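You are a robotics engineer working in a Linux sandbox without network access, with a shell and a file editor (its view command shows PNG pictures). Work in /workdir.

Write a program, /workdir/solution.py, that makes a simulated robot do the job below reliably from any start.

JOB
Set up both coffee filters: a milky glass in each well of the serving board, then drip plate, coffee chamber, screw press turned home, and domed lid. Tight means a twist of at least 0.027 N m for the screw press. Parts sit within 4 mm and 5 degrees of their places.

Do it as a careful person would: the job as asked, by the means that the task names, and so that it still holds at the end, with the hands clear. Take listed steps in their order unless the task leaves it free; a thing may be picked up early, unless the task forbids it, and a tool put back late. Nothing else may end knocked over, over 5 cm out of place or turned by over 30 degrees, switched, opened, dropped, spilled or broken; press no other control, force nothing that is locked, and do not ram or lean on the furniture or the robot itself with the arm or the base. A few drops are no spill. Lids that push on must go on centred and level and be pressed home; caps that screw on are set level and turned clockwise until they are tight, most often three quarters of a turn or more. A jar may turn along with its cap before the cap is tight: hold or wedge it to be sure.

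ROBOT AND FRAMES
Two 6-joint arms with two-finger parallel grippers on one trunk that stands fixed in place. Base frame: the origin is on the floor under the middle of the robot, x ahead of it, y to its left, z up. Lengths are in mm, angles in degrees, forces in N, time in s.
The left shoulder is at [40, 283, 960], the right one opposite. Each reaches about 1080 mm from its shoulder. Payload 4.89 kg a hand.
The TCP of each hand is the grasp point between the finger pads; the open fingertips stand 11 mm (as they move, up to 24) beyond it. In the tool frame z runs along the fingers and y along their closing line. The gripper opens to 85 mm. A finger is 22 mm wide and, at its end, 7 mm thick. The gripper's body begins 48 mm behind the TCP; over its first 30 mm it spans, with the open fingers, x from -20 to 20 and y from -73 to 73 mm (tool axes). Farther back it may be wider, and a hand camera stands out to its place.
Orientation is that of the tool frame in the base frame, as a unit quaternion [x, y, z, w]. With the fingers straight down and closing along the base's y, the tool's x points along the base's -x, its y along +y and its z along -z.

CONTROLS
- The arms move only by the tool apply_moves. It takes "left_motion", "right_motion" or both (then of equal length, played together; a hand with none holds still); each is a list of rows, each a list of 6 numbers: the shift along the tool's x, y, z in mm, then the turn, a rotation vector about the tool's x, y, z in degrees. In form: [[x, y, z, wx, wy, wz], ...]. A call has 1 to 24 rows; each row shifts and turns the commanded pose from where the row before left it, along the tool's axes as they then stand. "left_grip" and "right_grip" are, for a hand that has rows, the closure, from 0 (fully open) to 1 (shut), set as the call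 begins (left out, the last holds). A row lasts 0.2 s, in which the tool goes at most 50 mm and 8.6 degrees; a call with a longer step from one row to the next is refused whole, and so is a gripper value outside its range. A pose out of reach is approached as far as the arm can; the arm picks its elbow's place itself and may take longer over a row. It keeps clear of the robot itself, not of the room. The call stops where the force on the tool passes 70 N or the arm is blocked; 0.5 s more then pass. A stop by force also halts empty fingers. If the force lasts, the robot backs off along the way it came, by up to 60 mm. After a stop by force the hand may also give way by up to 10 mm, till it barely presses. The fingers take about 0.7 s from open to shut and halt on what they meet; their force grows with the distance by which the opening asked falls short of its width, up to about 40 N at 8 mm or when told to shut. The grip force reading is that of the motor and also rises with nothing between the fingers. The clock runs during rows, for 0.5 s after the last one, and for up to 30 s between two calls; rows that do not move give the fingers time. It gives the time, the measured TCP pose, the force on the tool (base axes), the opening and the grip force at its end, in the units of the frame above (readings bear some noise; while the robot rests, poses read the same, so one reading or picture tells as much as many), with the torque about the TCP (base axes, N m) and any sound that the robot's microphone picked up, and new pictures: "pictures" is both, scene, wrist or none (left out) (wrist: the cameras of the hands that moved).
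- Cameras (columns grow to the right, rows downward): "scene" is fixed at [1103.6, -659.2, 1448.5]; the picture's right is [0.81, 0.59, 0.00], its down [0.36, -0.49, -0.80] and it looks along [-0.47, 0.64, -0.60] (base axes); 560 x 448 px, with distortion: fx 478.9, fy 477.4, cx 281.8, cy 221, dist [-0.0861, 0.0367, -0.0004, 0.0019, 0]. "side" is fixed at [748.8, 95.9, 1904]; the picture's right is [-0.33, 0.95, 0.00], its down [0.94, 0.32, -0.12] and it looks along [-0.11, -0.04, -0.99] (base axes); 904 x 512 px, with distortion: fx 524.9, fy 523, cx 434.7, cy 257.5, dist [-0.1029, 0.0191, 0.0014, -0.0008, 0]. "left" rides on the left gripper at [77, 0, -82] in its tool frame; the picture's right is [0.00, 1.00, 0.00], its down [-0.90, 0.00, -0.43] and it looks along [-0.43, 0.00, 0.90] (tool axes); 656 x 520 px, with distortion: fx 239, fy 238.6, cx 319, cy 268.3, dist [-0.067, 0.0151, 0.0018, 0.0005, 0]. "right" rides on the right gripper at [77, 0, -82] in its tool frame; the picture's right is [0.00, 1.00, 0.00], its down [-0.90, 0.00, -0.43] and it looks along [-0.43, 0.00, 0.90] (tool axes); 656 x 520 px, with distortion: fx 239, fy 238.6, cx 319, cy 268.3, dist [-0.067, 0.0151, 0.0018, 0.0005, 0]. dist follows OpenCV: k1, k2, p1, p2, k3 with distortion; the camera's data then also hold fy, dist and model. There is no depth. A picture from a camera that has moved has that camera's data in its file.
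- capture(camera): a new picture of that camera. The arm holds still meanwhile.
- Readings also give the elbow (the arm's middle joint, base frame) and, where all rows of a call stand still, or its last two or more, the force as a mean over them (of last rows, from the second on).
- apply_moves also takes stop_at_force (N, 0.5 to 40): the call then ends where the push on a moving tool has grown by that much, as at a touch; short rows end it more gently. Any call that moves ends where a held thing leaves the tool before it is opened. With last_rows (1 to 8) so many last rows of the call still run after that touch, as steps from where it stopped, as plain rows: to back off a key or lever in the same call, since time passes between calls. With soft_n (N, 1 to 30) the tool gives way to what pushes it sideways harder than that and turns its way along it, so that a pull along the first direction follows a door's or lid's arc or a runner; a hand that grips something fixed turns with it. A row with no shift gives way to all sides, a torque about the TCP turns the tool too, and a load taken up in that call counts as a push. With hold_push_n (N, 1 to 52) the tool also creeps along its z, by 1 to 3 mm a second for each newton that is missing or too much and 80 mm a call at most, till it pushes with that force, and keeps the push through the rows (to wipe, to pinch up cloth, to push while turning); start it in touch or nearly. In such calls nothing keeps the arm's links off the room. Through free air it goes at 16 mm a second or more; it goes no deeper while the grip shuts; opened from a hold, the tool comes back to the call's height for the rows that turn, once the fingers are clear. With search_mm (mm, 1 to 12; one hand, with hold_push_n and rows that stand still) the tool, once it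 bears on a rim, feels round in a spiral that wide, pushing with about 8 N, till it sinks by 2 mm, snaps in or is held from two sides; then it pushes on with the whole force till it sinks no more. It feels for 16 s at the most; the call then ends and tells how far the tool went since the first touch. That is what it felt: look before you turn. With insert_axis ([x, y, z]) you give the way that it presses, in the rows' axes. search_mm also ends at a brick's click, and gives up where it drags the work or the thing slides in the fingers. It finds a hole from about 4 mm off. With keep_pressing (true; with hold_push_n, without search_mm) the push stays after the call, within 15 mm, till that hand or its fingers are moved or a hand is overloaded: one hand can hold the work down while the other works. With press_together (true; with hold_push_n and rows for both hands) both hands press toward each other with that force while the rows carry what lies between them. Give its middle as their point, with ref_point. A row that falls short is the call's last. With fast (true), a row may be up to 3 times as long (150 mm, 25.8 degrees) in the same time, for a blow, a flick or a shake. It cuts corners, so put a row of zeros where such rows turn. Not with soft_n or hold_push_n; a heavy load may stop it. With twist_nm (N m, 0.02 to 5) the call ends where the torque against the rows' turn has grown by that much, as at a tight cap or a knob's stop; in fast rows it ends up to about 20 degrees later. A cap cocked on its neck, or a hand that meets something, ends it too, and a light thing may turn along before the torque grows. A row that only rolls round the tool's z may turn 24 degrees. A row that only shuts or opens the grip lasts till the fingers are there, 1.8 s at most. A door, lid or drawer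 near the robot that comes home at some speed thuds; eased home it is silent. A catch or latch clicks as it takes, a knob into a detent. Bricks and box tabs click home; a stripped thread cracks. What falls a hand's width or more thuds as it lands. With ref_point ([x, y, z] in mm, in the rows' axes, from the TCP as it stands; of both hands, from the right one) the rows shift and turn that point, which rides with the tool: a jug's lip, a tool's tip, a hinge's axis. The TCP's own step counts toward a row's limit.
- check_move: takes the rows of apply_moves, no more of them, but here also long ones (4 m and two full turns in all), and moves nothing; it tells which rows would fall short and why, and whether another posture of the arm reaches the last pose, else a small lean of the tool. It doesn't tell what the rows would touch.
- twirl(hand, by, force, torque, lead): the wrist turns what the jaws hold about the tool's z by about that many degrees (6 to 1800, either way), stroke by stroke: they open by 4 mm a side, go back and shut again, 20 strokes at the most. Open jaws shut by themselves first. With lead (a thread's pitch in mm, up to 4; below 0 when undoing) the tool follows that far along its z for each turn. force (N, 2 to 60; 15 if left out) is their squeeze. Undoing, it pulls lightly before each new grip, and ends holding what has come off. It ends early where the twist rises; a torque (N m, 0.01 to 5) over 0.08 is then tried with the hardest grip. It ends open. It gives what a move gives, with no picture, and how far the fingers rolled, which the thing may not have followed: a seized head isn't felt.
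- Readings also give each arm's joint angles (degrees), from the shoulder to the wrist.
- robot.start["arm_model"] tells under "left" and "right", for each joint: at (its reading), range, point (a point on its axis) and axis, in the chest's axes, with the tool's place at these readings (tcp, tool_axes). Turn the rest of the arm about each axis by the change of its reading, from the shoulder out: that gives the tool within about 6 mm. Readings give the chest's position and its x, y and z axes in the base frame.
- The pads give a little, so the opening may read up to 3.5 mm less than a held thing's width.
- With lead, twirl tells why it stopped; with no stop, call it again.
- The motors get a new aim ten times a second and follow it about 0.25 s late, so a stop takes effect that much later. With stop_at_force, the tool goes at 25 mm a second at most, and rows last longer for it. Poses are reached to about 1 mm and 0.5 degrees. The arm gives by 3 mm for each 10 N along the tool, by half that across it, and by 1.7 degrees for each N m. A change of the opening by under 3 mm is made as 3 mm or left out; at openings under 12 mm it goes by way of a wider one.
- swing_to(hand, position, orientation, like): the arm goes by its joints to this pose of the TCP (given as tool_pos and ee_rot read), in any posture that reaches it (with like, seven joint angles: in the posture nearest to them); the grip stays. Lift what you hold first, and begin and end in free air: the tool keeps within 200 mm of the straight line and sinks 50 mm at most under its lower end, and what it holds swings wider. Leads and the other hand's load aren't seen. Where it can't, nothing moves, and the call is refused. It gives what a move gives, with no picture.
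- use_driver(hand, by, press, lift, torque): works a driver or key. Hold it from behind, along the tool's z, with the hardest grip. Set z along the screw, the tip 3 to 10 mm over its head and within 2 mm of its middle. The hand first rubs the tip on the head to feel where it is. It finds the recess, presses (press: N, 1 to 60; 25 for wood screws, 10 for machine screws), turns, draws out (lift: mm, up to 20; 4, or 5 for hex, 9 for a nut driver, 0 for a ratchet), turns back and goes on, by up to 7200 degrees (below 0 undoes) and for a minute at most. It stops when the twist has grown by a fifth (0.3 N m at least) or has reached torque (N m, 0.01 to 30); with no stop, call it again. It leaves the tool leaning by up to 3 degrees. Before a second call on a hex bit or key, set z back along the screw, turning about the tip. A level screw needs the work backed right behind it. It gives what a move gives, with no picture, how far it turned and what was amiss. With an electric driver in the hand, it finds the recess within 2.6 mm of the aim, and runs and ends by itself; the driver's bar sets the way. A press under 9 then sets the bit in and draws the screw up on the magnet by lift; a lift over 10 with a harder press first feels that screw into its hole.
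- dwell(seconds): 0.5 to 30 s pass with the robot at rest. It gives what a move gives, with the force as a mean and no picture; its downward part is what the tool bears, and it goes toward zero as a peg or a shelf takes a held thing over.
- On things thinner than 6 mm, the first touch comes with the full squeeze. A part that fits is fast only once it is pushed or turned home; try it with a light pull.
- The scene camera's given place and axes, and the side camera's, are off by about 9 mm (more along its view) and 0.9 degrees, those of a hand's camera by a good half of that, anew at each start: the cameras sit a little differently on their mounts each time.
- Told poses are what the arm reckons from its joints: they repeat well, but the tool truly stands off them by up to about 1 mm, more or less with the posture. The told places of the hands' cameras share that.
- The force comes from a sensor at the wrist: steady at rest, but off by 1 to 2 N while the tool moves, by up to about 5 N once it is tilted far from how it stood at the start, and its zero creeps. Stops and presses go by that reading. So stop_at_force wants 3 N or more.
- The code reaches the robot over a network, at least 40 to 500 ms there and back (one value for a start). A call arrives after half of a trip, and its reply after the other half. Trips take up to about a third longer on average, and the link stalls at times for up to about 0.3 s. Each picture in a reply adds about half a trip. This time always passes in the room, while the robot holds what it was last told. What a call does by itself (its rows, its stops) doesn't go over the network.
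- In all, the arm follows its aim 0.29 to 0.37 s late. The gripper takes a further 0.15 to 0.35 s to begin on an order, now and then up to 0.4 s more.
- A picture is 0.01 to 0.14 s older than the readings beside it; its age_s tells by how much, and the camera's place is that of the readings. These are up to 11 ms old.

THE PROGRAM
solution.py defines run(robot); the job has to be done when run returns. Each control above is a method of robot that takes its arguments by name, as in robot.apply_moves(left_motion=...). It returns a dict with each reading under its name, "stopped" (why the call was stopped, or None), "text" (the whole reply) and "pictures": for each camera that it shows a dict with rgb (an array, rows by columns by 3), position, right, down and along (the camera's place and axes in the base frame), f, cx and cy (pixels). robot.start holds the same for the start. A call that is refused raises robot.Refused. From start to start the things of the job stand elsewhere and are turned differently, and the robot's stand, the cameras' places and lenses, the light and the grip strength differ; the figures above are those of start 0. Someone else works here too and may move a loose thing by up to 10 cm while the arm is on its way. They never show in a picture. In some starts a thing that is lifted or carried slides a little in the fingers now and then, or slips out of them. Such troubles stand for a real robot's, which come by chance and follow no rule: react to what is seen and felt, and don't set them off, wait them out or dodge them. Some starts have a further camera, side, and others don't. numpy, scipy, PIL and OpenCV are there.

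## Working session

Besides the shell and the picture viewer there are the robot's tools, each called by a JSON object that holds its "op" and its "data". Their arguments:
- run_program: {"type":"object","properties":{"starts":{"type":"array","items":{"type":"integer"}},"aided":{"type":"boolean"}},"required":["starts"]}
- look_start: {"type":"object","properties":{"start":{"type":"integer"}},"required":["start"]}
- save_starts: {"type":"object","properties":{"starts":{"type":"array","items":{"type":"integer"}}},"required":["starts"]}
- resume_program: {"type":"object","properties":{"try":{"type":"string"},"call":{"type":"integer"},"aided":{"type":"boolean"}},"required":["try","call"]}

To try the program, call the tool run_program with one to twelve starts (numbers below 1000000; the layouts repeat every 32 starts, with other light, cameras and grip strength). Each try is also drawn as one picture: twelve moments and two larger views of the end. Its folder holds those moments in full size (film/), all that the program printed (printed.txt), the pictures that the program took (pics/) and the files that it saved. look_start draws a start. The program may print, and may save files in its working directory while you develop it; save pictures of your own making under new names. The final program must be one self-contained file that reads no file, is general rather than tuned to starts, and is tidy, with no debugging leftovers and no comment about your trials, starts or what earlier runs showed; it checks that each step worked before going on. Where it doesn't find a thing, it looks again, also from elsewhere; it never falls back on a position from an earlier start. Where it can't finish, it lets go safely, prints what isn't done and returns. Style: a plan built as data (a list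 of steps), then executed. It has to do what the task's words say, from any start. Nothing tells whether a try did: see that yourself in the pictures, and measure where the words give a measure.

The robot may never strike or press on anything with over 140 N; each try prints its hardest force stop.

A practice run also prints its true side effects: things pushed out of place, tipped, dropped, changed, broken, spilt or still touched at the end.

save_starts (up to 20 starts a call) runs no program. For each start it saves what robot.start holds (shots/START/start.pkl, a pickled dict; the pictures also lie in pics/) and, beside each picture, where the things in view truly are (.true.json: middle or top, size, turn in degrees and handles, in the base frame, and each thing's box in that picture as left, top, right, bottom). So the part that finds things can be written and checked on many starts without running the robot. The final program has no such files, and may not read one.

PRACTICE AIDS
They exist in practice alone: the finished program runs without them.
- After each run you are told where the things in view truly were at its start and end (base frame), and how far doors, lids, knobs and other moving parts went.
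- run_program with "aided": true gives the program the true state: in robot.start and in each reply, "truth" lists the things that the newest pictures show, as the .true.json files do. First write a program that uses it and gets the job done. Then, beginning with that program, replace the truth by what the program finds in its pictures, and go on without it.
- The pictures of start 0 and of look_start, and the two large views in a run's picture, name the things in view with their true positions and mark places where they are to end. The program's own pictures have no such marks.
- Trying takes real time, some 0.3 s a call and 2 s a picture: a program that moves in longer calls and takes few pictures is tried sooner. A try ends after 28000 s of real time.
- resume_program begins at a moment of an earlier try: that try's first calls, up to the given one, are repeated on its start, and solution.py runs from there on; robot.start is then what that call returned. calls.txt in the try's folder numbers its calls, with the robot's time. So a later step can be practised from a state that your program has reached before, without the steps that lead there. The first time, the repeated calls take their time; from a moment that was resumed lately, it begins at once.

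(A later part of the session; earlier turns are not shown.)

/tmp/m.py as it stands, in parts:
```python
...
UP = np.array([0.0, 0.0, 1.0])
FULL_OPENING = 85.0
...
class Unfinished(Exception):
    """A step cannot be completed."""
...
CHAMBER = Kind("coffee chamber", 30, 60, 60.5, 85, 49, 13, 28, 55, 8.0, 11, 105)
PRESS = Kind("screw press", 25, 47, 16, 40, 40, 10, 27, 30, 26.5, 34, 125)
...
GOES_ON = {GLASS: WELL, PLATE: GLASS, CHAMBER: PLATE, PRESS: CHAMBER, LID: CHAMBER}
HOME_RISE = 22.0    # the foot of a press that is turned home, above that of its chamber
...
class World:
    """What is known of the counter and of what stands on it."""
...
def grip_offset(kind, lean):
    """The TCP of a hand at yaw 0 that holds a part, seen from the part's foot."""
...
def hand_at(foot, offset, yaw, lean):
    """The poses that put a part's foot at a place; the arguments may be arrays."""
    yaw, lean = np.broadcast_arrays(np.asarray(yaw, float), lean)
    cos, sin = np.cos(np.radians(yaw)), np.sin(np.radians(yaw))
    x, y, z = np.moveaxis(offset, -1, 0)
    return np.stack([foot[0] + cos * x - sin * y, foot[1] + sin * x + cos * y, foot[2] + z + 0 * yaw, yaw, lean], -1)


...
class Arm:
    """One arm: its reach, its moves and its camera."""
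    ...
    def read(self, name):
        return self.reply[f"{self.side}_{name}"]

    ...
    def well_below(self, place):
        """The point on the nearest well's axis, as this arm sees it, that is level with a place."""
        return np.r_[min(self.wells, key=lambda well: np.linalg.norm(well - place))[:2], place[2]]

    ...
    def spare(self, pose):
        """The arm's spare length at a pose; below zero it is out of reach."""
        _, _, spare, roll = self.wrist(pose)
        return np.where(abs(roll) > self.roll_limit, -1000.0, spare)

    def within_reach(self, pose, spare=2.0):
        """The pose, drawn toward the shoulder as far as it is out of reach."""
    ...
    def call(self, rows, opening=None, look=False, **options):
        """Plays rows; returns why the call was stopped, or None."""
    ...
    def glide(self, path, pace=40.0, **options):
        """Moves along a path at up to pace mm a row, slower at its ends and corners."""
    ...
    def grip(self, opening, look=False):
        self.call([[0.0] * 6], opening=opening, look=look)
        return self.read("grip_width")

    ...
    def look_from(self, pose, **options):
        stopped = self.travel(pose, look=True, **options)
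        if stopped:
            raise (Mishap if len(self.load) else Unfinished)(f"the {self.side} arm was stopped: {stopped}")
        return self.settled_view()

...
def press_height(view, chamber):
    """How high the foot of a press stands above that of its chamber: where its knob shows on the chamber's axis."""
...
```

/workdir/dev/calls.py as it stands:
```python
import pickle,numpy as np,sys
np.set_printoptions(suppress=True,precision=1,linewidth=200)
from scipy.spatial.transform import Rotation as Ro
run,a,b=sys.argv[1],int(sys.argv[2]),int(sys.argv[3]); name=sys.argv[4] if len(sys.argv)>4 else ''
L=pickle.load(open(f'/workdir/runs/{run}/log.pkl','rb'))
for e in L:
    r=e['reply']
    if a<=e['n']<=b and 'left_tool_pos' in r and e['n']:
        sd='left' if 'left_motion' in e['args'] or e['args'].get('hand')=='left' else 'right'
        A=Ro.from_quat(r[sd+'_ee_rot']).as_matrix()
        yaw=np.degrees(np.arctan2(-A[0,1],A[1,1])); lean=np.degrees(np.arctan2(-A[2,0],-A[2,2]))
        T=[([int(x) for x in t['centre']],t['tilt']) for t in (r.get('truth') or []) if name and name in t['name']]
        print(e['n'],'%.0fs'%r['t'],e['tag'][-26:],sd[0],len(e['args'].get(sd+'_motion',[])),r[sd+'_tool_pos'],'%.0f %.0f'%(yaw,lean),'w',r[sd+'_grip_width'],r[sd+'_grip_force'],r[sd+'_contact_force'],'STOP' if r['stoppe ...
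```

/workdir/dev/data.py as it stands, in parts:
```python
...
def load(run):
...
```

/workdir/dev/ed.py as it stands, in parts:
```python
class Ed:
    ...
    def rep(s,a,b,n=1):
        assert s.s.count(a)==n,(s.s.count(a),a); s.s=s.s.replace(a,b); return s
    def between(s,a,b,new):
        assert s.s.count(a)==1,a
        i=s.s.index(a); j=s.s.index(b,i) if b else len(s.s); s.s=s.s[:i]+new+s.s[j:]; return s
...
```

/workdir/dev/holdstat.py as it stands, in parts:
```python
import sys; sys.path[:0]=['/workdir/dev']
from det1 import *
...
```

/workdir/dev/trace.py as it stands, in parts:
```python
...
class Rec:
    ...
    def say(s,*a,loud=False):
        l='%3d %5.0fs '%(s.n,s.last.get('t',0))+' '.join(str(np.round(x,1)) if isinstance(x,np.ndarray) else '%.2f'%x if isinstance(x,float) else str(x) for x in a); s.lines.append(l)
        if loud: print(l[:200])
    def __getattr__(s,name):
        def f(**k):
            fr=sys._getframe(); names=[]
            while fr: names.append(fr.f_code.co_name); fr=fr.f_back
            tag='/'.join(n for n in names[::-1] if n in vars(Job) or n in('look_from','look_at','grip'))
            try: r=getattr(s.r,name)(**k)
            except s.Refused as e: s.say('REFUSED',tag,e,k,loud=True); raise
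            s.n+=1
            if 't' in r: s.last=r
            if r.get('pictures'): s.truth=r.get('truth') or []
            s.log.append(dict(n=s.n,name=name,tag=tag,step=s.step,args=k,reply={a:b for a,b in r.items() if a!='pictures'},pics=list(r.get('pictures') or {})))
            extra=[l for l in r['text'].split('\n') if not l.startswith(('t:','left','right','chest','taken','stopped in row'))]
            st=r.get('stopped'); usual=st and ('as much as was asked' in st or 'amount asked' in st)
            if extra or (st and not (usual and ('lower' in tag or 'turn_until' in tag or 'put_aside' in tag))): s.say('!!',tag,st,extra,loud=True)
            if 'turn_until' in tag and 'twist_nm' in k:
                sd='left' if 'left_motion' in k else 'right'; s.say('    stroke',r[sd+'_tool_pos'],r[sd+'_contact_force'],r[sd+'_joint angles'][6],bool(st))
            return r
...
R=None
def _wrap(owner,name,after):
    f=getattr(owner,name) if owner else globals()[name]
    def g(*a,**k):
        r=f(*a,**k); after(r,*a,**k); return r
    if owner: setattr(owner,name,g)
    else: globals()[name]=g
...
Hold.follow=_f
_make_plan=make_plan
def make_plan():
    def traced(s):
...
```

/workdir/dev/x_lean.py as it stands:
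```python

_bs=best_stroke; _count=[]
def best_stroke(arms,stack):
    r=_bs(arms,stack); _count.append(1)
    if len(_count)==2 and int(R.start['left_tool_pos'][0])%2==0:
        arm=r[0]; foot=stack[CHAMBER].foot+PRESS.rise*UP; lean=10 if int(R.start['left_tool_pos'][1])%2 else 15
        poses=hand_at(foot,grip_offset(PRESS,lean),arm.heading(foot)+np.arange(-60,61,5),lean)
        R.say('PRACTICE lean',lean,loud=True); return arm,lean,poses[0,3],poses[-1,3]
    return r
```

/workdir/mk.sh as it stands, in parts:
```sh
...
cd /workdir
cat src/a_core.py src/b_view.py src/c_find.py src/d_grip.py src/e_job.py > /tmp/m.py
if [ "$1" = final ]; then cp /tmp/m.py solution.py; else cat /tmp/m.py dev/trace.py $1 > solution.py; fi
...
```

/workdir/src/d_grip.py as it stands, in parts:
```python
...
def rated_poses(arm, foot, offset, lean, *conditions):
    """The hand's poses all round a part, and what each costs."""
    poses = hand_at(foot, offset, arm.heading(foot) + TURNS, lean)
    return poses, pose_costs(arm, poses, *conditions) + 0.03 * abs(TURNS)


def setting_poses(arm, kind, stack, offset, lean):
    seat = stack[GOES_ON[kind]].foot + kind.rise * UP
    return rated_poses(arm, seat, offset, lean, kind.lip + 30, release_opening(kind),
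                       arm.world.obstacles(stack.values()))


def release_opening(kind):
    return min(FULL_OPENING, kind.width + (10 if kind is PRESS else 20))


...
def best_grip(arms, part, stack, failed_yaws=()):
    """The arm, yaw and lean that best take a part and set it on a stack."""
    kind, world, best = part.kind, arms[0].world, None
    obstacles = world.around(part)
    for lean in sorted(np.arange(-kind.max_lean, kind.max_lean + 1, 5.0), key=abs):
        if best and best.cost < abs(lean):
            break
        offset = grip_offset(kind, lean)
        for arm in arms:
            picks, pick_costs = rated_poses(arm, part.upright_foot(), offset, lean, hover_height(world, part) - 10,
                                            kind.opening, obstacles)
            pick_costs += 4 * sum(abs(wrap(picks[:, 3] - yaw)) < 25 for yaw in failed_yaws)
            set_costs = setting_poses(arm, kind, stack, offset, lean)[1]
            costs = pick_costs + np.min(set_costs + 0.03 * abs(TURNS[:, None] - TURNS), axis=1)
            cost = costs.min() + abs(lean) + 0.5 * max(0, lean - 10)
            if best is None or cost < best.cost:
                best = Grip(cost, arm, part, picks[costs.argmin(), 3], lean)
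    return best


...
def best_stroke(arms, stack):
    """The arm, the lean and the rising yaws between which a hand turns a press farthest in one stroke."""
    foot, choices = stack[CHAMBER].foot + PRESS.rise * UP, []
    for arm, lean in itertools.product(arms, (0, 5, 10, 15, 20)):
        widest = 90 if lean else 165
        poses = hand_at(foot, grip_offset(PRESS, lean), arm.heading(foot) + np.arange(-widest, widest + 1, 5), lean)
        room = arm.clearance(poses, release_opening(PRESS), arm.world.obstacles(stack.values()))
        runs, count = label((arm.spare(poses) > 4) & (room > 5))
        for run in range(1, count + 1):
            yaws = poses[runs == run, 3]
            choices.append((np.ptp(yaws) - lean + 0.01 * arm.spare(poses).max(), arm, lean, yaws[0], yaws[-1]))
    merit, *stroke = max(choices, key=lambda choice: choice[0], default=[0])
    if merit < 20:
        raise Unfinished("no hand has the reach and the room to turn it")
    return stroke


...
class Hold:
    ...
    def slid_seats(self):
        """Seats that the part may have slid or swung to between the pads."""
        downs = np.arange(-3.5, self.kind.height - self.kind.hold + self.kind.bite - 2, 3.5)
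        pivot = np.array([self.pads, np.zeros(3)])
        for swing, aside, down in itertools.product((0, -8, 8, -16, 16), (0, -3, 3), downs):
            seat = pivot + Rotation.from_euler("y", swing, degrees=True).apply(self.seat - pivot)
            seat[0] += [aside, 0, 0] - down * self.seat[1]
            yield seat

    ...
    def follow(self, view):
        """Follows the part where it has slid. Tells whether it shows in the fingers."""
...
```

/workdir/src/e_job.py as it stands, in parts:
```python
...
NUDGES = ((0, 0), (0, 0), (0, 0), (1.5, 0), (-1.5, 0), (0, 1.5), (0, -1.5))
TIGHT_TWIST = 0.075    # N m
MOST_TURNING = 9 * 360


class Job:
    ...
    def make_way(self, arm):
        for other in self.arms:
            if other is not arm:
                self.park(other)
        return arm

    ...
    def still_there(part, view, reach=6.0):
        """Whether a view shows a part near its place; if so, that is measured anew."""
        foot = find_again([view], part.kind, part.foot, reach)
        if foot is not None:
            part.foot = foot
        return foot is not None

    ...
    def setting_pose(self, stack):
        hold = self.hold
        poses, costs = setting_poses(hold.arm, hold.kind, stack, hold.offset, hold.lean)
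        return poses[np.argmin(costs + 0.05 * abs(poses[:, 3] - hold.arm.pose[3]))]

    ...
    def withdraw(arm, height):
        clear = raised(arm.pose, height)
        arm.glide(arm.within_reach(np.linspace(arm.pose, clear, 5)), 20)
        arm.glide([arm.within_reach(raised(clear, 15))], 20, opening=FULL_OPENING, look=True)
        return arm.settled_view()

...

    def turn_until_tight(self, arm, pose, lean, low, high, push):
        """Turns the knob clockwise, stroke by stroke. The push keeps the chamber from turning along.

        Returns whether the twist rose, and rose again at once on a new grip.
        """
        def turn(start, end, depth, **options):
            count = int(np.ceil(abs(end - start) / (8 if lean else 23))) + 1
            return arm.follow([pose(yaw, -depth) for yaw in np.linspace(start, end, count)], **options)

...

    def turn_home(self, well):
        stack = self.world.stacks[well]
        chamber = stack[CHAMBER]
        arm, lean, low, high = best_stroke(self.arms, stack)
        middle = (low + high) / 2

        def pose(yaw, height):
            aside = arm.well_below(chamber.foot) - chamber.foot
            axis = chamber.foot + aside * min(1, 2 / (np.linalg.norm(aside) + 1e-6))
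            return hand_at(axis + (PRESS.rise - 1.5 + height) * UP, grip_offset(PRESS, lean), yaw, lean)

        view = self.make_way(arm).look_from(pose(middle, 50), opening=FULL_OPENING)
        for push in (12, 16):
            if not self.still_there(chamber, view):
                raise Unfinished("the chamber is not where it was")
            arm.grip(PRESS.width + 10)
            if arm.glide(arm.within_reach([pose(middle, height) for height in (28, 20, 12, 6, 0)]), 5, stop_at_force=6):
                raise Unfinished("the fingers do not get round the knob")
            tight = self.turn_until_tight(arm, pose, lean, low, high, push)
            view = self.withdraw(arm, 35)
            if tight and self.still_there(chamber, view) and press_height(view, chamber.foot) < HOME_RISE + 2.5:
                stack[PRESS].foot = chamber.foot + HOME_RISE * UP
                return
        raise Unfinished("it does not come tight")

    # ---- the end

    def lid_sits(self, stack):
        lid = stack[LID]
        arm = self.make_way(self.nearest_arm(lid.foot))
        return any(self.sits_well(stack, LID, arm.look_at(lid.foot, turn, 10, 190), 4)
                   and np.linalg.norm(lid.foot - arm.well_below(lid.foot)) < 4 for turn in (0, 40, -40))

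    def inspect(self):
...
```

```bash
cd /workdir && python3 - <<'E'
import pickle,glob,numpy as np
for f in sorted(glob.glob('runs/0[23]*/log.pkl')):
    L=pickle.load(open(f,'rb')); out=[]; g=[]; free=[]
    for i,e in enumerate(L):
        if e.get('args') and 'twist_nm' in e['args']:
            sd='left' if 'left_motion' in e['args'] else 'right'; r=e['reply']; g.append(r[sd+'_grip_force'])
            z=np.mean([L[i-k]['reply'][sd+'_ft_torque'][2] for k in (1,2,3,4)])
            if not r['stopped']:
                t=r[sd+'_ft_torque'][2]-z
                (out.append((e['n'],round(t,3),r[sd+'_contact_force'][2])) if t>0.035 else free.append(t))
    if g: print(f.split('/')[1],'grip %.0f-%.0f'%(min(g),max(g)),'free %.3f+-%.3f'%(np.mean(free),np.std(free)),out)
E
python3 dev/calls.py 032_start36 142 166 | cut -c1-140
```

```text
020_start13 grip 24-24 free 0.008+-0.009 []
020_start14 grip 31-32 free 0.007+-0.009 []
020_start15 grip 38-38 free 0.004+-0.008 []
020_start32 grip 41-42 free -0.003+-0.010 []
020_start33 grip 24-25 free 0.006+-0.010 [(233, np.float64(0.088), 11.5)]
020_start34 grip 44-46 free 0.005+-0.010 []
023_start6 grip 44-45 free 0.006+-0.008 []
023_start9 grip 39-40 free 0.010+-0.008 []
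024_start0 grip 39-40 free 0.006+-0.011 []
024_start4 grip 34-35 free 0.009+-0.008 []
024_start9 grip 39-40 free 0.012+-0.014 []
025_start1 grip 38-40 free 0.004+-0.006 []
032_start35 grip 41-42 free 0.003+-0.013 []
032_start36 grip 22-24 free 0.003+-0.013 [(154, np.float64(0.085), 11.6)]
032_start37 grip 36-37 free 0.005+-0.011 []
032_start38 grip 26-27 free 0.004+-0.009 []
032_start39 grip 35-36 free 0.001+-0.016 []
033_start40 grip 42-44 free 0.002+-0.007 []
033_start42 grip 36-37 free 0.003+-0.008 []
036_start41 grip 28-29 free 0.001+-0.012 []
036_start43 grip 41-42 free 0.010+-0.015 [(193, np.float64(0.042), 10.7), (200, np.float64(0.048), 13.4), (206, np.float64(0.038), 15.6), (212, np.float64(0.04), 13.9), (219, np.float64(0.04), 13.5), (231, np.float64(0.042), 12.1), (237, np.float64(0.068), 13.1), (243, np.float64(0.062), 12.7), (279, np.float64(0.038), 12.1), (285, np.float64(0.062), 12.5), (291, np.float64(0.06), 12.0), (303, np.float64(0.04), 14.1), (309, np.float64(0.065), 11.1), (315, np.float64(0.048), 13.8)]
036_start44 grip 30-32 free 0.007+-0.011 []
036_start45 grip 38-40 free 0.002+-0.015 []
036_start46 grip 38-40 free 0.012+-0.016 [(284, np.float64(0.062), 11.4), (338, np.float64(0.057), 10.6), (351, np.float64(0.065), 11.1)]
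036_start47 grip 22-24 free 0.002+-0.013 [(119, np.float64(0.038), 10.2), (213, np.float64(0.04), 9.4)]
142 454s turn_home/turn_until_tight r 12 [854.7, -67.2, 973.3] -150 0 w 16.5 22.8 [0.0, 0.4, 9.3]  
143 455s turn_home/turn_until_tight r 2 [855.0, -67.2, 973.8] -150 0 w 16.5 22.5 [0.2, -0.1, -0.4]  
144 457s home/turn_until_tight/grip r 1 [855.0, -67.5, 974.0] -150 0 w 25.2 0.0 [0.3, 0.0, -0.6]  
145 461s turn_home/turn_until_tight r 16 [854.5, -67.4, 974.8] -180 -0 w 25.2 0.0 [0.3, -0.1, 0.1]  
146 463s home/turn_until_tight/grip r 1 [854.5, -67.2, 974.5] 180 -0 w 16.5 22.6 [0.5, -0.3, -0.1]  
147 465s turn_home/turn_until_tight r 2 [854.2, -67.2, 974.2] 180 -0 w 16.5 22.9 [0.1, -0.4, 11.1]  
148 469s turn_home/turn_until_tight r 16 [855.0, -67.1, 973.4] -150 -0 w 16.5 23.1 [0.0, 0.1, 9.2]  
149 470s turn_home/turn_until_tight r 2 [854.8, -67.9, 974.0] -150 0 w 16.5 22.6 [0.4, -0.2, -0.3]  
150 472s home/turn_until_tight/grip r 1 [854.9, -67.9, 974.2] -150 0 w 25.2 0.0 [0.4, -0.2, -0.6]  
151 476s turn_home/turn_until_tight r 12 [854.5, -67.4, 974.5] 100 0 w 25.2 0.0 [0.0, -0.1, -0.2]  
152 477s home/turn_until_tight/grip r 1 [854.5, -67.4, 974.8] 100 0 w 16.5 22.6 [0.0, -0.3, 0.1]  
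153 479s turn_home/turn_until_tight r 2 [854.4, -67.4, 974.5] 100 0 w 16.5 23.4 [-0.3, -0.5, 11.0]  
154 484s turn_home/turn_until_tight r 12 [854.6, -67.2, 974.0] -150 -0 w 16.5 22.5 [-0.2, -0.3, 11.6]  
155 485s turn_home/turn_until_tight r 2 [854.9, -67.1, 974.4] -150 0 w 16.5 22.8 [0.5, 0.2, 0.6]  
156 487s home/turn_until_tight/grip r 1 [854.4, -67.6, 974.4] -150 0 w 25.2 0.1 [0.6, -0.2, -0.2]  
157 491s turn_home/turn_until_tight r 16 [854.4, -67.5, 974.6] -180 0 w 25.2 0.1 [0.5, -0.1, -0.3]  
158 493s home/turn_until_tight/grip r 1 [854.4, -67.5, 974.7] -180 0 w 16.5 22.7 [0.6, -0.2, 0.0]  
159 494s turn_home/turn_until_tight r 2 [854.2, -67.5, 974.4] -180 -0 w 16.5 22.9 [0.3, -0.5, 11.4]  
160 496s turn_home/turn_until_tight r 16 [854.2, -67.4, 974.6] 177 -0 w 16.5 22.7 [0.6, 0.2, 1.2] STOP 
161 497s turn_home/turn_until_tight r 1 [854.3, -67.5, 974.7] 177 -0 w 16.5 22.5 [0.2, 0.2, 0.5]  
162 499s home/turn_until_tight/grip r 1 [855.2, -68.0, 973.4] 177 0 w 25.2 0.1 [0.6, -0.2, 0.2]  
163 501s turn_home/turn_until_tight r 5 [855.1, -67.5, 973.8] 100 0 w 25.2 0.1 [0.3, 0.1, -0.1]  
164 503s home/turn_until_tight/grip r 1 [855.0, -67.5, 973.7] 101 0 w 15.9 22.8 [0.4, 0.1, -0.2]  
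165 504s turn_home/turn_until_tight r 2 [854.9, -67.5, 973.3] 101 0 w 15.9 22.4 [0.2, -0.2, 10.9]  
166 506s turn_home/turn_until_tight r 12 [855.4, -67.6, 973.5] 87 0 w 15.9 22.8 [0.5, -0.5, 1.3] STOP 
```

```bash
cd /workdir && cat > dev/final_off.py <<'E'
import pickle,glob,numpy as np,sys
np.set_printoptions(suppress=True,precision=1,linewidth=200)
names=['milky glass','drip plate','coffee chamber','screw press','domed lid']; A=[]
for f in sorted(glob.glob('runs/%s*/log.pkl'%sys.argv[1])):
    L=pickle.load(open(f,'rb')); board=None; last={}
    for e in L:
        for t in e['reply'].get('truth') or []:
            if t['name']=='serving board': board=np.array(t['centre'][:2])
    if board is None: continue
    for e in L:
        for t in e['reply'].get('truth') or []:
            for w in (-1,1):
                d=np.array(t['centre'][:2])-board-[0,58*w]
                if t['name'] in names and np.hypot(*d)<12: last[w,t['name']]=d
    if len(last)==10:
        D=np.array([[last[w,n] for n in names] for w in (-1,1)]); A+=list(D)
        print(f.split('/')[1],np.linalg.norm(D,axis=2).ravel())
A=np.array(A); print('mean',A.mean(0).ravel(),'sd',A.std(0).ravel())
E
python3 dev/final_off.py '0[123]'; cat > /tmp/reach.py <<'E'
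import sys,pickle,glob,types; sys.path[:0]=['/tmp']
import m,numpy as np
s=pickle.load(open(sorted(glob.glob('/workdir/shots/*/start.pkl'))[0],'rb')); w=m.World(top=800)
arms=[m.Arm(types.SimpleNamespace(start=s),sd,w) for sd in('left','right')]
for x in (805,855,905,955):
    print(x,[int(max(a.spare(np.array([x,y,975,0,0.])) for a in arms)) for y in (-200,-100,0,100,200)])
E
python3 /tmp/reach.py
```

```text
010_start0 [1.  2.  3.  3.  3.  1.4 2.2 2.8 2.8 2.2]
014_start8 [0.  1.4 3.6 3.6 5.  1.4 1.4 2.2 2.2 2.8]
015_start0 [1.  0.  2.  2.  3.  0.  1.  1.  1.  1.4]
016_start10 [1.  0.  0.  0.  1.  1.  1.  1.  1.  1.4]
016_start2 [1.4 0.  1.  1.  1.  1.  1.  0.  0.  1. ]
016_start3 [1. 1. 1. 1. 1. 1. 1. 0. 0. 1.]
016_start6 [1.4 0.  0.  0.  1.  1.  2.2 1.  1.  2. ]
016_start7 [0.  1.  1.  1.  7.3 0.  1.  0.  0.  1. ]
018_start7 [0. 1. 0. 0. 0. 0. 1. 0. 0. 1.]
019_start11 [1.  0.  1.  1.  1.  1.  2.2 2.2 2.2 3.2]
019_start12 [1. 1. 0. 0. 1. 1. 1. 0. 0. 1.]
019_start4 [1. 1. 1. 1. 1. 1. 1. 0. 0. 1.]
019_start8 [1.  1.  1.  1.  1.  0.  1.4 1.  1.  1. ]
020_start13 [0.  1.4 1.4 1.4 1.4 0.  1.  1.  1.  1. ]
020_start14 [1.4 1.4 1.4 1.4 1.4 1.4 1.  1.  1.  1. ]
020_start15 [1. 1. 0. 0. 0. 0. 1. 0. 0. 0.]
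020_start32 [1.  1.  1.  1.  1.4 2.2 2.2 3.2 3.2 1. ]
020_start34 [0.  2.  1.  1.  1.4 0.  1.4 1.  1.  2. ]
023_start6 [1.  2.2 1.  1.  1.  0.  1.  0.  0.  1. ]
023_start9 [0.  1.  1.  1.  1.  2.2 1.  0.  0.  1. ]
024_start0 [1.  1.4 1.  1.  1.  1.4 0.  1.  1.  1. ]
024_start4 [2.  1.  1.4 1.4 1.4 0.  1.  1.  1.  1. ]
024_start9 [0.  1.  1.  1.  1.  1.  2.2 2.2 2.2 2.2]
032_start35 [1.4 1.4 0.  0.  1.  0.  1.4 1.4 1.4 1. ]
032_start36 [0.  0.  0.  0.  1.4 0.  1.4 1.  1.  0. ]
032_start38 [1.4 1.  1.  1.  1.  1.  2.2 1.  1.  1.4]
032_start39 [1.  2.  1.  1.  1.  1.  2.2 1.4 1.4 1. ]
033_start40 [1.  0.  1.  1.  1.  1.4 0.  1.4 1.4 1.4]
033_start42 [1.  1.4 1.  1.  1.4 1.  1.  1.  1.  0. ]
036_start41 [0.  1.  1.  1.  1.4 2.  1.  1.4 1.4 1.4]
036_start43 [1.  1.  2.2 2.2 2.2 1.4 1.  1.4 1.4 1. ]
036_start44 [1.  1.4 0.  0.  0.  1.  1.4 1.4 1.4 1.4]
036_start45 [1.  2.  1.  1.  1.4 1.4 2.  0.  0.  1.4]
036_start46 [0.  0.  2.  2.  2.  1.4 2.  1.4 1.4 1.4]
036_start47 [1.  2.  3.2 3.2 4.1 0.  0.  1.  1.  1. ]
mean [-0.1 -0.3 -0.   0.   0.3 -0.3  0.3 -0.3  0.2 -0.3] sd [0.7 0.7 0.9 1.  0.9 0.9 0.9 0.9 1.2 1.3]
805 [103, 71, 29, 71, 104]
855 [58, 27, -12, 27, 58]
905 [11, -17, -55, -16, 12]
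955 [-34, -62, -99, -62, -34]
```

```bash
cd /workdir && python3 - <<'E'
import pickle,glob,numpy as np
from scipy.spatial.transform import Rotation as Ro
for f in sorted(glob.glob('runs/036*/log.pkl')):
    L=pickle.load(open(f,'rb')); a=[];b=[]
    for i,e in enumerate(L):
        if e.get('args') and 'twist_nm' in e['args']:
            sd='left' if 'left_motion' in e['args'] else 'right'
            def tz(r): return -np.array(r[sd+'_ft_torque'])@Ro.from_quat(r[sd+'_ee_rot']).as_matrix()[:,2]
            r=e['reply']
            if abs(Ro.from_quat(r[sd+'_ee_rot']).as_matrix()[2,2])<0.995:
                p=L[i-1]['reply']
                a.append('S' if r['stopped'] else '%d'%(1000*(tz(r)-tz(p)))); b.append('S' if r['stopped'] else '%d'%(1000*(r[sd+'_ft_torque'][2]-p[sd+'_ft_torque'][2])))
    print(f.split('/')[1],'\n tool',' '.join(a),'\n base',' '.join(b))
E
python3 - <<'E'
import glob,json,collections
B=collections.Counter()
for d in glob.glob('/workdir/shots/*'):
    for f in glob.glob(d+'/pics/*.true.json'):
        j=json.load(open(f)); T=j if isinstance(j,list) else j.get('things',j)
        b=[t for t in T if t['name']=='serving board']
        if b: B[tuple(b[0]['centre'][:2])]+=1; break
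print(B)
E
```

```text
036_start41 
 tool 49 35 62 31 57 44 73 -6 27 40 40 44 34 7 0 28 14 30 64 36 44 S S 
 base 0 -20 0 0 -10 0 10 -40 -30 -30 0 10 -19 -9 -10 10 10 10 30 0 9 S S
036_start43 
 tool 29 26 38 25 27 3 S 11 49 36 S 22 39 S 42 0 48 15 31 24 42 -4 S S 
 base 30 60 39 60 50 30 S 39 90 80 S 40 40 S 30 50 80 69 40 60 100 69 S S
036_start44 
 tool 27 4 38 -5 23 3 15 0 34 4 34 10 39 25 2 -6 -11 -29 17 -10 14 S S 
 base 10 10 30 10 0 10 0 19 19 0 10 19 19 0 10 0 0 -10 19 -10 40 S S
036_start45 
 tool -6 35 19 36 52 29 28 19 33 43 20 -8 -1 43 0 55 -21 22 -36 19 15 S S 
 base -10 -20 -19 -50 10 -20 -9 -20 -10 0 0 -20 10 30 40 9 0 10 9 0 20 S S
036_start46 
 tool 24 29 97 6 S 37 137 49 28 100 68 50 50 24 50 22 48 1 82 65 34 34 S S 
 base 20 0 50 -30 S 0 40 0 20 70 30 9 10 0 20 -10 50 0 80 40 70 10 S S
036_start47 
 tool 77 34 75 29 41 32 22 30 S 21 24 35 56 42 37 41 61 25 32 31 46 S S 
 base 40 20 10 -30 -9 -10 -10 -10 S -19 -30 19 10 9 10 0 30 -10 0 0 -10 S S
Counter({(805.0, -60.0): 6, (855.0, -10.0): 3, (805.0, 40.0): 1})
```

```bash
cd /workdir && cat > /tmp/e1.py <<'E'
import sys; sys.path.insert(0,'/workdir/dev')
from ed import Ed
with Ed('d_grip.py') as e:
    e.rep('''def setting_poses(arm, kind, stack, offset, lean):
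    seat = stack[GOES_ON[kind]].foot + kind.rise * UP
    return rated_poses(arm, seat, offset, lean, kind.lip + 30, release_opening(kind),
                       arm.world.obstacles(stack.values()))
''','''def setting_poses(arm, part, stack, offset, lean):
    kind, obstacles = part.kind, arm.world.obstacles([part, *stack.values()])
    seat = stack[GOES_ON[kind]].foot + kind.rise * UP
    return rated_poses(arm, seat, offset, lean, kind.lip + 30, release_opening(kind), obstacles)
''')
    e.rep("setting_poses(arm, kind, stack, offset, lean)[1]","setting_poses(arm, part, stack, offset, lean)[1]")
    e.rep("np.arange(-3.5, self","np.arange(-10.5, self")
    e.rep("if merit < 20:","if merit < 40:")
    e.s+='''

# ---------------------------------------------------------------- a press in its chamber

RISING_TWIST, TIGHT_TWIST = 0.06, 0.055    # N m; the job asks for 0.027
MOST_TURNING = 9 * 360


class Knob:
    """A hand that works the knob of a press. Its push keeps the chamber from turning along."""

    def __init__(self, arms, stack):
        self.arm, self.lean, self.low, self.high = best_stroke(arms, stack)
        self.chamber, self.middle = stack[CHAMBER], (self.low + self.high) / 2
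        self.yaw, self.depth, self.turned = self.middle, 6.0, 0.0

    def off_centre(self):
        return self.chamber.foot - self.arm.well_below(self.chamber.foot)

    def pose(self, yaw, height):
        """The hand's pose at a height above the knob, drawn a little toward the axis of the well."""
        aside = self.off_centre()
        axis = self.chamber.foot - aside * min(1, 2 / (np.linalg.norm(aside) + 1e-6))
        return hand_at(axis + (PRESS.rise - 1.5 + height) * UP, grip_offset(PRESS, self.lean), yaw, self.lean)

    def approach(self):
        self.arm.grip(PRESS.width + 10)
        path = self.arm.within_reach([self.pose(self.middle, height) for height in (28, 20, 12, 6, 0)])
        if self.arm.glide(path, 5, stop_at_force=6):
            raise Unfinished("the fingers do not get round the knob")

    def roll(self, end, height=0.0, **options):
        count = int(np.ceil(abs(end - self.yaw) / (8 if self.lean else 23))) + 1
        stopped = self.arm.follow([self.pose(yaw, height) for yaw in np.linspace(self.yaw, end, count)], **options)
        self.yaw = np.clip(self.arm.pose[3], self.low, self.high) if stopped else end
        return stopped

    def pinch(self, yaw):
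        self.roll(yaw)
        if abs(self.arm.grip(0) - PRESS.width) > 4:
            raise Unfinished("the fingers miss the knob")

    def bear_down(self, push):
        unloaded = self.arm.read("contact_force")[2]
        for _ in range(3):
            self.arm.glide([self.pose(self.yaw, -self.depth)], 4)
            force = self.arm.read("contact_force")[2] - unloaded
            if abs(force - push) < 1.2:
                break
            self.depth = np.clip(self.depth + 0.5 * (push - force), 2, 0.8 * push)

    def let_go(self):
        self.arm.glide([self.pose(self.yaw, 0)], 5)
        self.arm.grip(PRESS.width + 9)

    def twist(self):
        """The twist that the last move ended with. It fades while the hand rests, which gives its zero."""
        ended_with, zeros = self.arm.read("ft_torque")[2], []
        for _ in range(3):
            self.arm.call([[0.0] * 6])
            zeros.append(self.arm.read("ft_torque")[2])
        return ended_with - np.mean(zeros)

    def stroke(self, start, push):
        """One long turn clockwise. Tells whether the twist rose."""
        self.pinch(start)
        self.bear_down(push)
        rose = self.roll(self.low, -self.depth, twist_nm=RISING_TWIST) or self.twist() > RISING_TWIST
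        self.turned += start - self.yaw
        self.let_go()
        return bool(rose)

    def tighten(self, push):
        """Short turns that no stop ends, as a stop lets the hand spring back. Tells whether the twist lasted."""
        self.pinch(self.high)
        self.bear_down(push)
        twists = [0, 0, 0]
        for yaw in np.linspace(self.high, max(self.low, self.high - 70), 8)[1:]:
            self.roll(yaw, -self.depth)
            twists = twists[1:] + [self.twist()]
            if min(twists) > TIGHT_TWIST:
                break
        self.let_go()
        return np.mean(twists) > TIGHT_TWIST

    def turn_until_tight(self, push):
        span = self.high - self.low
        starts = itertools.cycle((self.high, self.high - min(80, span / 3)))
        strokes = itertools.islice(starts, int(MOST_TURNING / span * 1.3) + 1)
        return any(self.stroke(start, push) and self.tighten(push) for start in strokes)

    def centre(self):
        """Two pinches across each other draw the filter back over its well."""
        for yaw in (min(self.high, self.middle + 90), self.middle):
            self.pinch(yaw)
            self.arm.grip(PRESS.width + 9)
'''
with Ed('e_job.py') as e:
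    e.rep("TIGHT_TWIST = 0.075    # N m\nMOST_TURNING = 9 * 360\n","")
    e.rep("setting_poses(hold.arm, hold.kind, stack,","setting_poses(hold.arm, hold.part, stack,")
    e.between("    def turn_until_tight(","    # ---- the end",'''    def turn_home(self, well):
        stack = self.world.stacks[well]
        chamber, knob = stack[CHAMBER], Knob(self.arms, stack)
        view = self.make_way(knob.arm).look_from(knob.pose(knob.middle, 50), opening=FULL_OPENING)
        home = False
        for push in (12, 12, 15):
            if not self.still_there(chamber, view):
                raise Unfinished("the chamber is not where it was")
            if home and np.linalg.norm(knob.off_centre()) < 2.5:
                break
            knob.approach()
            tight = home or knob.turn_until_tight(push)
            knob.centre()
            view = self.withdraw(knob.arm, 35)
            low = self.still_there(chamber, view) and press_height(view, chamber.foot) < HOME_RISE + 2.5
            home = tight and (low or knob.turned > 5 * 360)
        if not home:
            raise Unfinished("it does not come tight")
        stack[PRESS].foot = chamber.foot + HOME_RISE * UP

''')
    e.rep("arm.well_below(lid.foot)) < 4 for","arm.well_below(lid.foot)) < 5 for")
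with Ed('../dev/trace.py') as e:
    e.rep("if n in vars(Job) or","if n in vars(Job) or n in vars(Knob) or")
    e.rep("_make_plan=make_plan\n","""_wrap(Knob,'twist',lambda r,k:R.say('    twist %.3f'%r,'push',k.arm.read('contact_force')[2],'yaw',float(k.yaw),'z',k.arm.read('tool_pos')[2]))
_wrap(Knob,'tighten',lambda r,k,p:R.say('   tighten',r,'turned',int(k.turned),[l.split()[3] for l in R.lines[-7:] if 'twist' in l],loud=True))
_make_plan=make_plan
""")
open('/workdir/dev/x_undo.py','w').write('''
_tut=Knob.turn_until_tight; _probed=[]
def _probe(k,push):
    tight=_tut(k,push)
    if tight and not _probed:
        _probed.append(1); k.pinch(k.middle); k.bear_down(push); T=[]
        for a in range(3,46,3):
            k.roll(k.middle+a,-k.depth); T.append(k.twist())
        R.say('UNDO',' '.join('%d'%(-1000*t) for t in T),loud=True)
        k.let_go(); tight=_tut(k,push)
    return tight
Knob.turn_until_tight=_probe
''')
E
python3 /tmp/e1.py && sed -i 's/int(R.start\[.left_tool_pos.\]\[0\])%2==0/True/' dev/x_lean.py && cat dev/x_lean.py dev/x_undo.py > /tmp/x.py && ./mk.sh /tmp/x.py
```

```text
(no output)
```

{"op": "run_program", "data": {"starts": [47,36,46], "aided": true}}

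```text
start 47: the program ran to its end; ended at 1519 s after 771 calls; force stops 0; side effects: none; picture: runs/037_start47/film.png
truly, at the start (base frame, mm): milky glass middle [806.0, 106.0, 842.0], turned -115.0 degrees; drip plate middle [626.0, 299.0, 809.0], turned 59.0 degrees; coffee chamber middle [805.0, 347.0, 830.0], turned -60.0 degrees; domed lid middle [692.0, 182.0, 818.0], turned -59.0 degrees; milky glass middle [836.0, -224.0, 842.0], turned -101.0 degrees; drip plate middle [829.0, -371.0, 809.0], turned 80.0 degrees; coffee chamber middle [648.0, -381.0, 830.0], turned -3.0 degrees; domed lid middle [683.0, -270.0, 818.0], turned 52.0 degrees; screw press middle [698.0, 7.0, 823.0], turned -158.0 degrees; screw press middle [654.0, -84.0, 823.0], turned 72.0 degrees; pork piece middle [972.0, -310.0, 824.0], turned -90.0 degrees; juice glass middle [950.0, 215.0, 848.0], turned -90.0 degrees; serving board middle [805.0, -60.0, 809.0], turned -90.0 degrees; pork piece middle [1000.0, -339.0, 824.0], turned 0.0 degrees; pork bowl middle [1000.0, -310.0, 833.0], turned -90.0 degrees; pork piece middle [999.0, -284.0, 825.0], turned 180.0 degrees
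truly, at the end (base frame, mm): milky glass middle [808.0, -2.0, 850.0], turned -128.0 degrees; drip plate middle [806.0, 0.0, 896.0], turned -68.0 degrees; coffee chamber middle [805.0, -1.0, 925.0], turned 169.0 degrees; domed lid middle [806.0, 0.0, 968.0], turned 54.0 degrees; milky glass middle [808.0, -118.0, 850.0], turned -95.0 degrees; drip plate middle [807.0, -119.0, 896.0], turned -42.0 degrees; coffee chamber middle [806.0, -118.0, 925.0], turned -119.0 degrees; domed lid middle [806.0, -118.0, 968.0], turned 62.0 degrees; screw press middle [805.0, -1.0, 940.0], turned 84.0 degrees; screw press middle [806.0, -118.0, 940.0], turned -58.0 degrees
truly, parts that move: utensil drawer slides from 0 (shut) to 315 (open) mm: 0 at the start, 0 to 0 on the way, 0 at the end; spoon drawer slides from 0 (shut) to 315 (open) mm: 0 at the start, 0 to 0 on the way, 0 at the end
195   514s    tighten True turned 2201 ['0.010', '0.000', '0.087', '0.070', '0.083']
258   596s UNDO 36 40 43 36 33 33 40 26 23 16 6 10 16 10 6
299   654s    tighten True turned 2269 ['0.080', '0.067', '0.053', '0.053', '0.070', '0.070', '0.063']
320   706s PRACTICE lean 10
422   896s    tighten False turned 663 ['0.003', '-0.003', '-0.007', '0.007', '0.000', '0.010', '0.000']
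473   980s    tighten False turned 835 ['-0.000', '0.007', '-0.010', '0.013', '-0.000', '0.013', '0.010']
522  1063s    tighten False turned 1020 ['0.003', '-0.000', '0.013', '-0.007', '0.007', '0.003', '0.013']
588  1179s    tighten False turned 1373 ['0.010', '0.003', '-0.010', '0.010', '0.007', '0.003', '0.010']
628  1238s    tighten False turned 1406 ['0.007', '0.000', '0.010', '0.020', '0.007', '0.010', '0.003']
694  1357s    tighten False turned 1799 ['0.033', '0.043', '0.057', '0.050', '0.043', '0.053', '0.040']
733  1413s    tighten True turned 1807 ['0.010', '0.060', '0.053', '0.067', '0.083', '0.043', '0.050']
759  1480s    support domed lid 0.74 true [0.5 0.2 5.3] 0
759  1480s    SLID True [0.6 0.1 2.2] [ 5.7 -0.2 -0.2] 1.29
760  1487s    support domed lid 1.21 true [-0.   0.7  5.7] 6
Both filters are set up.

start 36: the program ran to its end; ended at 1713 s after 864 calls; force stops 0; side effects: none; picture: runs/037_start36/film.png
truly, at the start (base frame, mm): milky glass middle [877.0, 174.0, 842.0], turned -33.0 degrees; drip plate middle [845.0, 307.0, 809.0], turned -122.0 degrees; coffee chamber middle [733.0, 327.0, 830.0], turned 116.0 degrees; domed lid middle [693.0, 201.0, 818.0], turned 59.0 degrees; milky glass middle [858.0, -190.0, 842.0], turned 91.0 degrees; drip plate middle [897.0, -298.0, 809.0], turned -29.0 degrees; coffee chamber middle [739.0, -318.0, 830.0], turned -106.0 degrees; domed lid middle [768.0, -183.0, 818.0], turned 10.0 degrees; screw press middle [731.0, 97.0, 823.0], turned 9.0 degrees; screw press middle [716.0, -3.0, 823.0], turned 131.0 degrees; juice glass middle [1000.0, 265.0, 848.0], turned -90.0 degrees; serving board middle [855.0, -10.0, 809.0], turned -90.0 degrees
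truly, at the end (base frame, mm): milky glass middle [856.0, 49.0, 850.0], turned -51.0 degrees; drip plate middle [855.0, 49.0, 896.0], turned -37.0 degrees; coffee chamber middle [856.0, 48.0, 925.0], turned -165.0 degrees; domed lid middle [856.0, 48.0, 968.0], turned 51.0 degrees; milky glass middle [855.0, -68.0, 850.0], turned 95.0 degrees; drip plate middle [855.0, -67.0, 896.0], turned 3.0 degrees; coffee chamber middle [856.0, -68.0, 925.0], turned -89.0 degrees; domed lid middle [855.0, -68.0, 968.0], turned 17.0 degrees; screw press middle [856.0, 48.0, 940.0], turned 108.0 degrees; screw press middle [856.0, -68.0, 940.0], turned 136.0 degrees
truly, parts that move: utensil drawer slides from 0 (shut) to 315 (open) mm: 0 at the start, 0 to 0 on the way, 0 at the end; spoon drawer slides from 0 (shut) to 315 (open) mm: 0 at the start, 0 to 0 on the way, 0 at the end
 70   255s    again coffee chamber None [ 738.2 -318.5  799.4] err [-78.8  -0.5  -0.6] tilt 0
 71   257s   reach False right cost 5.00 [ 737.7 -318.5  854.3   -2.8    5. ]
 72   259s   MOVED coffee chamber [ 738.2 -318.5  799.4] [ 816.3 -318.1  799.4] err [-0.7 -0.1 -0.6] tilt 0
 72   259s   reach False right cost 6.80 [ 815.9 -317.9  854.3  -32.8    5. ]
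101   350s    support screw press 0.68 true [ 0.9 -0.1  2.9] 0
101   350s    SLID True [2.9 0.6 0.6] [-1.8 -0.9  0.3] 1.37
102   354s    support screw press 1.09 true [ 1.5 -0.2  3.3] 2
215   568s    tighten False turned 2242 ['0.050', '0.060', '0.053', '0.053', '0.047', '0.057', '0.050']
254   624s    tighten True turned 2246 ['0.047', '0.047', '0.057', '0.040', '0.053', '0.070', '0.053']
317   711s UNDO -13 33 46 26 50 30 23 33 16 9 6 -3 3 3 6
359   773s    tighten False turned 2295 ['0.060', '0.063', '0.053', '0.063', '0.043', '0.063', '0.050']
387   814s    tighten True turned 2323 ['0.050', '0.053', '0.080', '0.060', '0.063']
408   868s PRACTICE lean 15
451   937s    tighten False turned 31 ['0.007', '0.003', '0.003', '0.017', '0.020', '-0.020', '0.003']
575  1171s    tighten False turned 951 ['0.013', '0.007', '-0.003', '0.017', '0.013', '0.000', '0.000']
707  1424s    tighten False turned 2026 ['0.067', '0.047', '0.053', '0.057', '0.030', '0.063', '0.037']
746  1482s    tighten False turned 2029 ['0.047', '0.050', '0.043', '0.067', '0.040', '-0.020', '0.057']
786  1542s    tighten False turned 2029 ['0.050', '0.070', '-0.033', '0.060', '0.047', '0.033', '0.070']
825  1600s    tighten True turned 2033 ['0.047', '0.047', '0.047', '0.060', '0.050', '0.083', '0.047']
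Both filters are set up.

start 46: the program ran to its end; ended at 1310 s after 881 calls; force stops 0; side effects: none; picture: runs/037_start46/film.png
truly, at the start (base frame, mm): milky glass middle [701.0, 351.0, 842.0], turned 17.0 degrees; drip plate middle [811.0, 224.0, 809.0], turned -25.0 degrees; coffee chamber middle [674.0, 202.0, 830.0], turned -148.0 degrees; domed lid middle [674.0, 56.0, 818.0], turned -55.0 degrees; milky glass middle [841.0, -238.0, 842.0], turned -79.0 degrees; drip plate middle [845.0, -340.0, 809.0], turned -103.0 degrees; coffee chamber middle [700.0, -348.0, 830.0], turned -177.0 degrees; domed lid middle [645.0, -232.0, 818.0], turned -2.0 degrees; screw press middle [754.0, -226.0, 823.0], turned -102.0 degrees; screw press middle [674.0, -80.0, 823.0], turned -160.0 degrees; serving board middle [805.0, -60.0, 809.0], turned -90.0 degrees
truly, at the end (base frame, mm): milky glass middle [808.0, -2.0, 850.0], turned 0.0 degrees; drip plate middle [806.0, -3.0, 896.0], turned -71.0 degrees; coffee chamber middle [805.0, -3.0, 925.0], turned 166.0 degrees; domed lid middle [805.0, -3.0, 968.0], turned -56.0 degrees; milky glass middle [807.0, -118.0, 850.0], turned -78.0 degrees; drip plate middle [806.0, -119.0, 896.0], turned -63.0 degrees; coffee chamber middle [806.0, -119.0, 925.0], turned -148.0 degrees; domed lid middle [806.0, -119.0, 968.0], turned 5.0 degrees; screw press middle [806.0, -119.0, 940.0], turned -69.0 degrees; screw press middle [805.0, -3.0, 940.0], turned 165.0 degrees
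truly, parts that move: utensil drawer slides from 0 (shut) to 315 (open) mm: 0 at the start, 0 to 0 on the way, 0 at the end; spoon drawer slides from 0 (shut) to 315 (open) mm: 0 at the start, 0 to 0 on the way, 0 at the end
 22   104s    again milky glass None [ 840.9 -239.4  799.7] err [-54.1 -29.4   0.2] tilt 0
 23   105s   reach False right cost 0.00 [ 840.9 -239.4  876.4    3.4    0. ]
 24   107s   MOVED milky glass [ 840.9 -239.4  799.7] [ 894.9 -211.   799.7] err [-0.1 -1.   0.2] tilt 0
 24   107s   reach False right cost 1.80 [ 894.9 -211.   876.4  -26.6    0. ]
215   447s    tighten False turned 2178 ['0.053', '0.060', '0.040', '-0.030', '0.040', '0.063', '0.050']
254   486s    tighten False turned 2179 ['0.063', '0.040', '0.053', '0.047', '0.043', '0.063', '0.050']
277   510s    tighten True turned 2180 ['0.063', '0.050', '0.057', '0.093', '0.057']
340   569s UNDO 40 43 46 23 26 16 40 0 13 6 3 6 3 6 9
381   612s    tighten False turned 2235 ['0.060', '0.050', '0.080', '0.057', '0.003', '0.077', '0.060']
420   651s    tighten True turned 2239 ['0.073', '0.047', '0.080', '0.043', '0.077', '0.047', '0.093']
441   695s PRACTICE lean 15
541   844s    tighten False turned 665 ['0.003', '0.003', '0.010', '0.013', '-0.007', '0.000', '0.010']
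601   921s    tighten False turned 903 ['0.013', '-0.007', '-0.013', '-0.020', '0.000', '-0.003', '0.010']
642   967s    tighten False turned 957 ['0.000', '0.010', '0.007', '0.007', '-0.007', '-0.013', '0.000']
708  1060s    tighten False turned 1326 ['0.007', '0.023', '0.017', '-0.003', '0.007', '-0.000', '0.020']
756  1120s    tighten False turned 1469 ['0.007', '0.023', '-0.007', '0.007', '-0.023', '0.003', '-0.010']
813  1194s    tighten False turned 1718 ['0.013', '0.020', '0.003', '0.007', '0.017', '0.003', '0.013']
844  1228s    tighten True turned 1738 ['0.067', '0.037', '0.063', '0.060', '0.057']
Both filters are set up.
```

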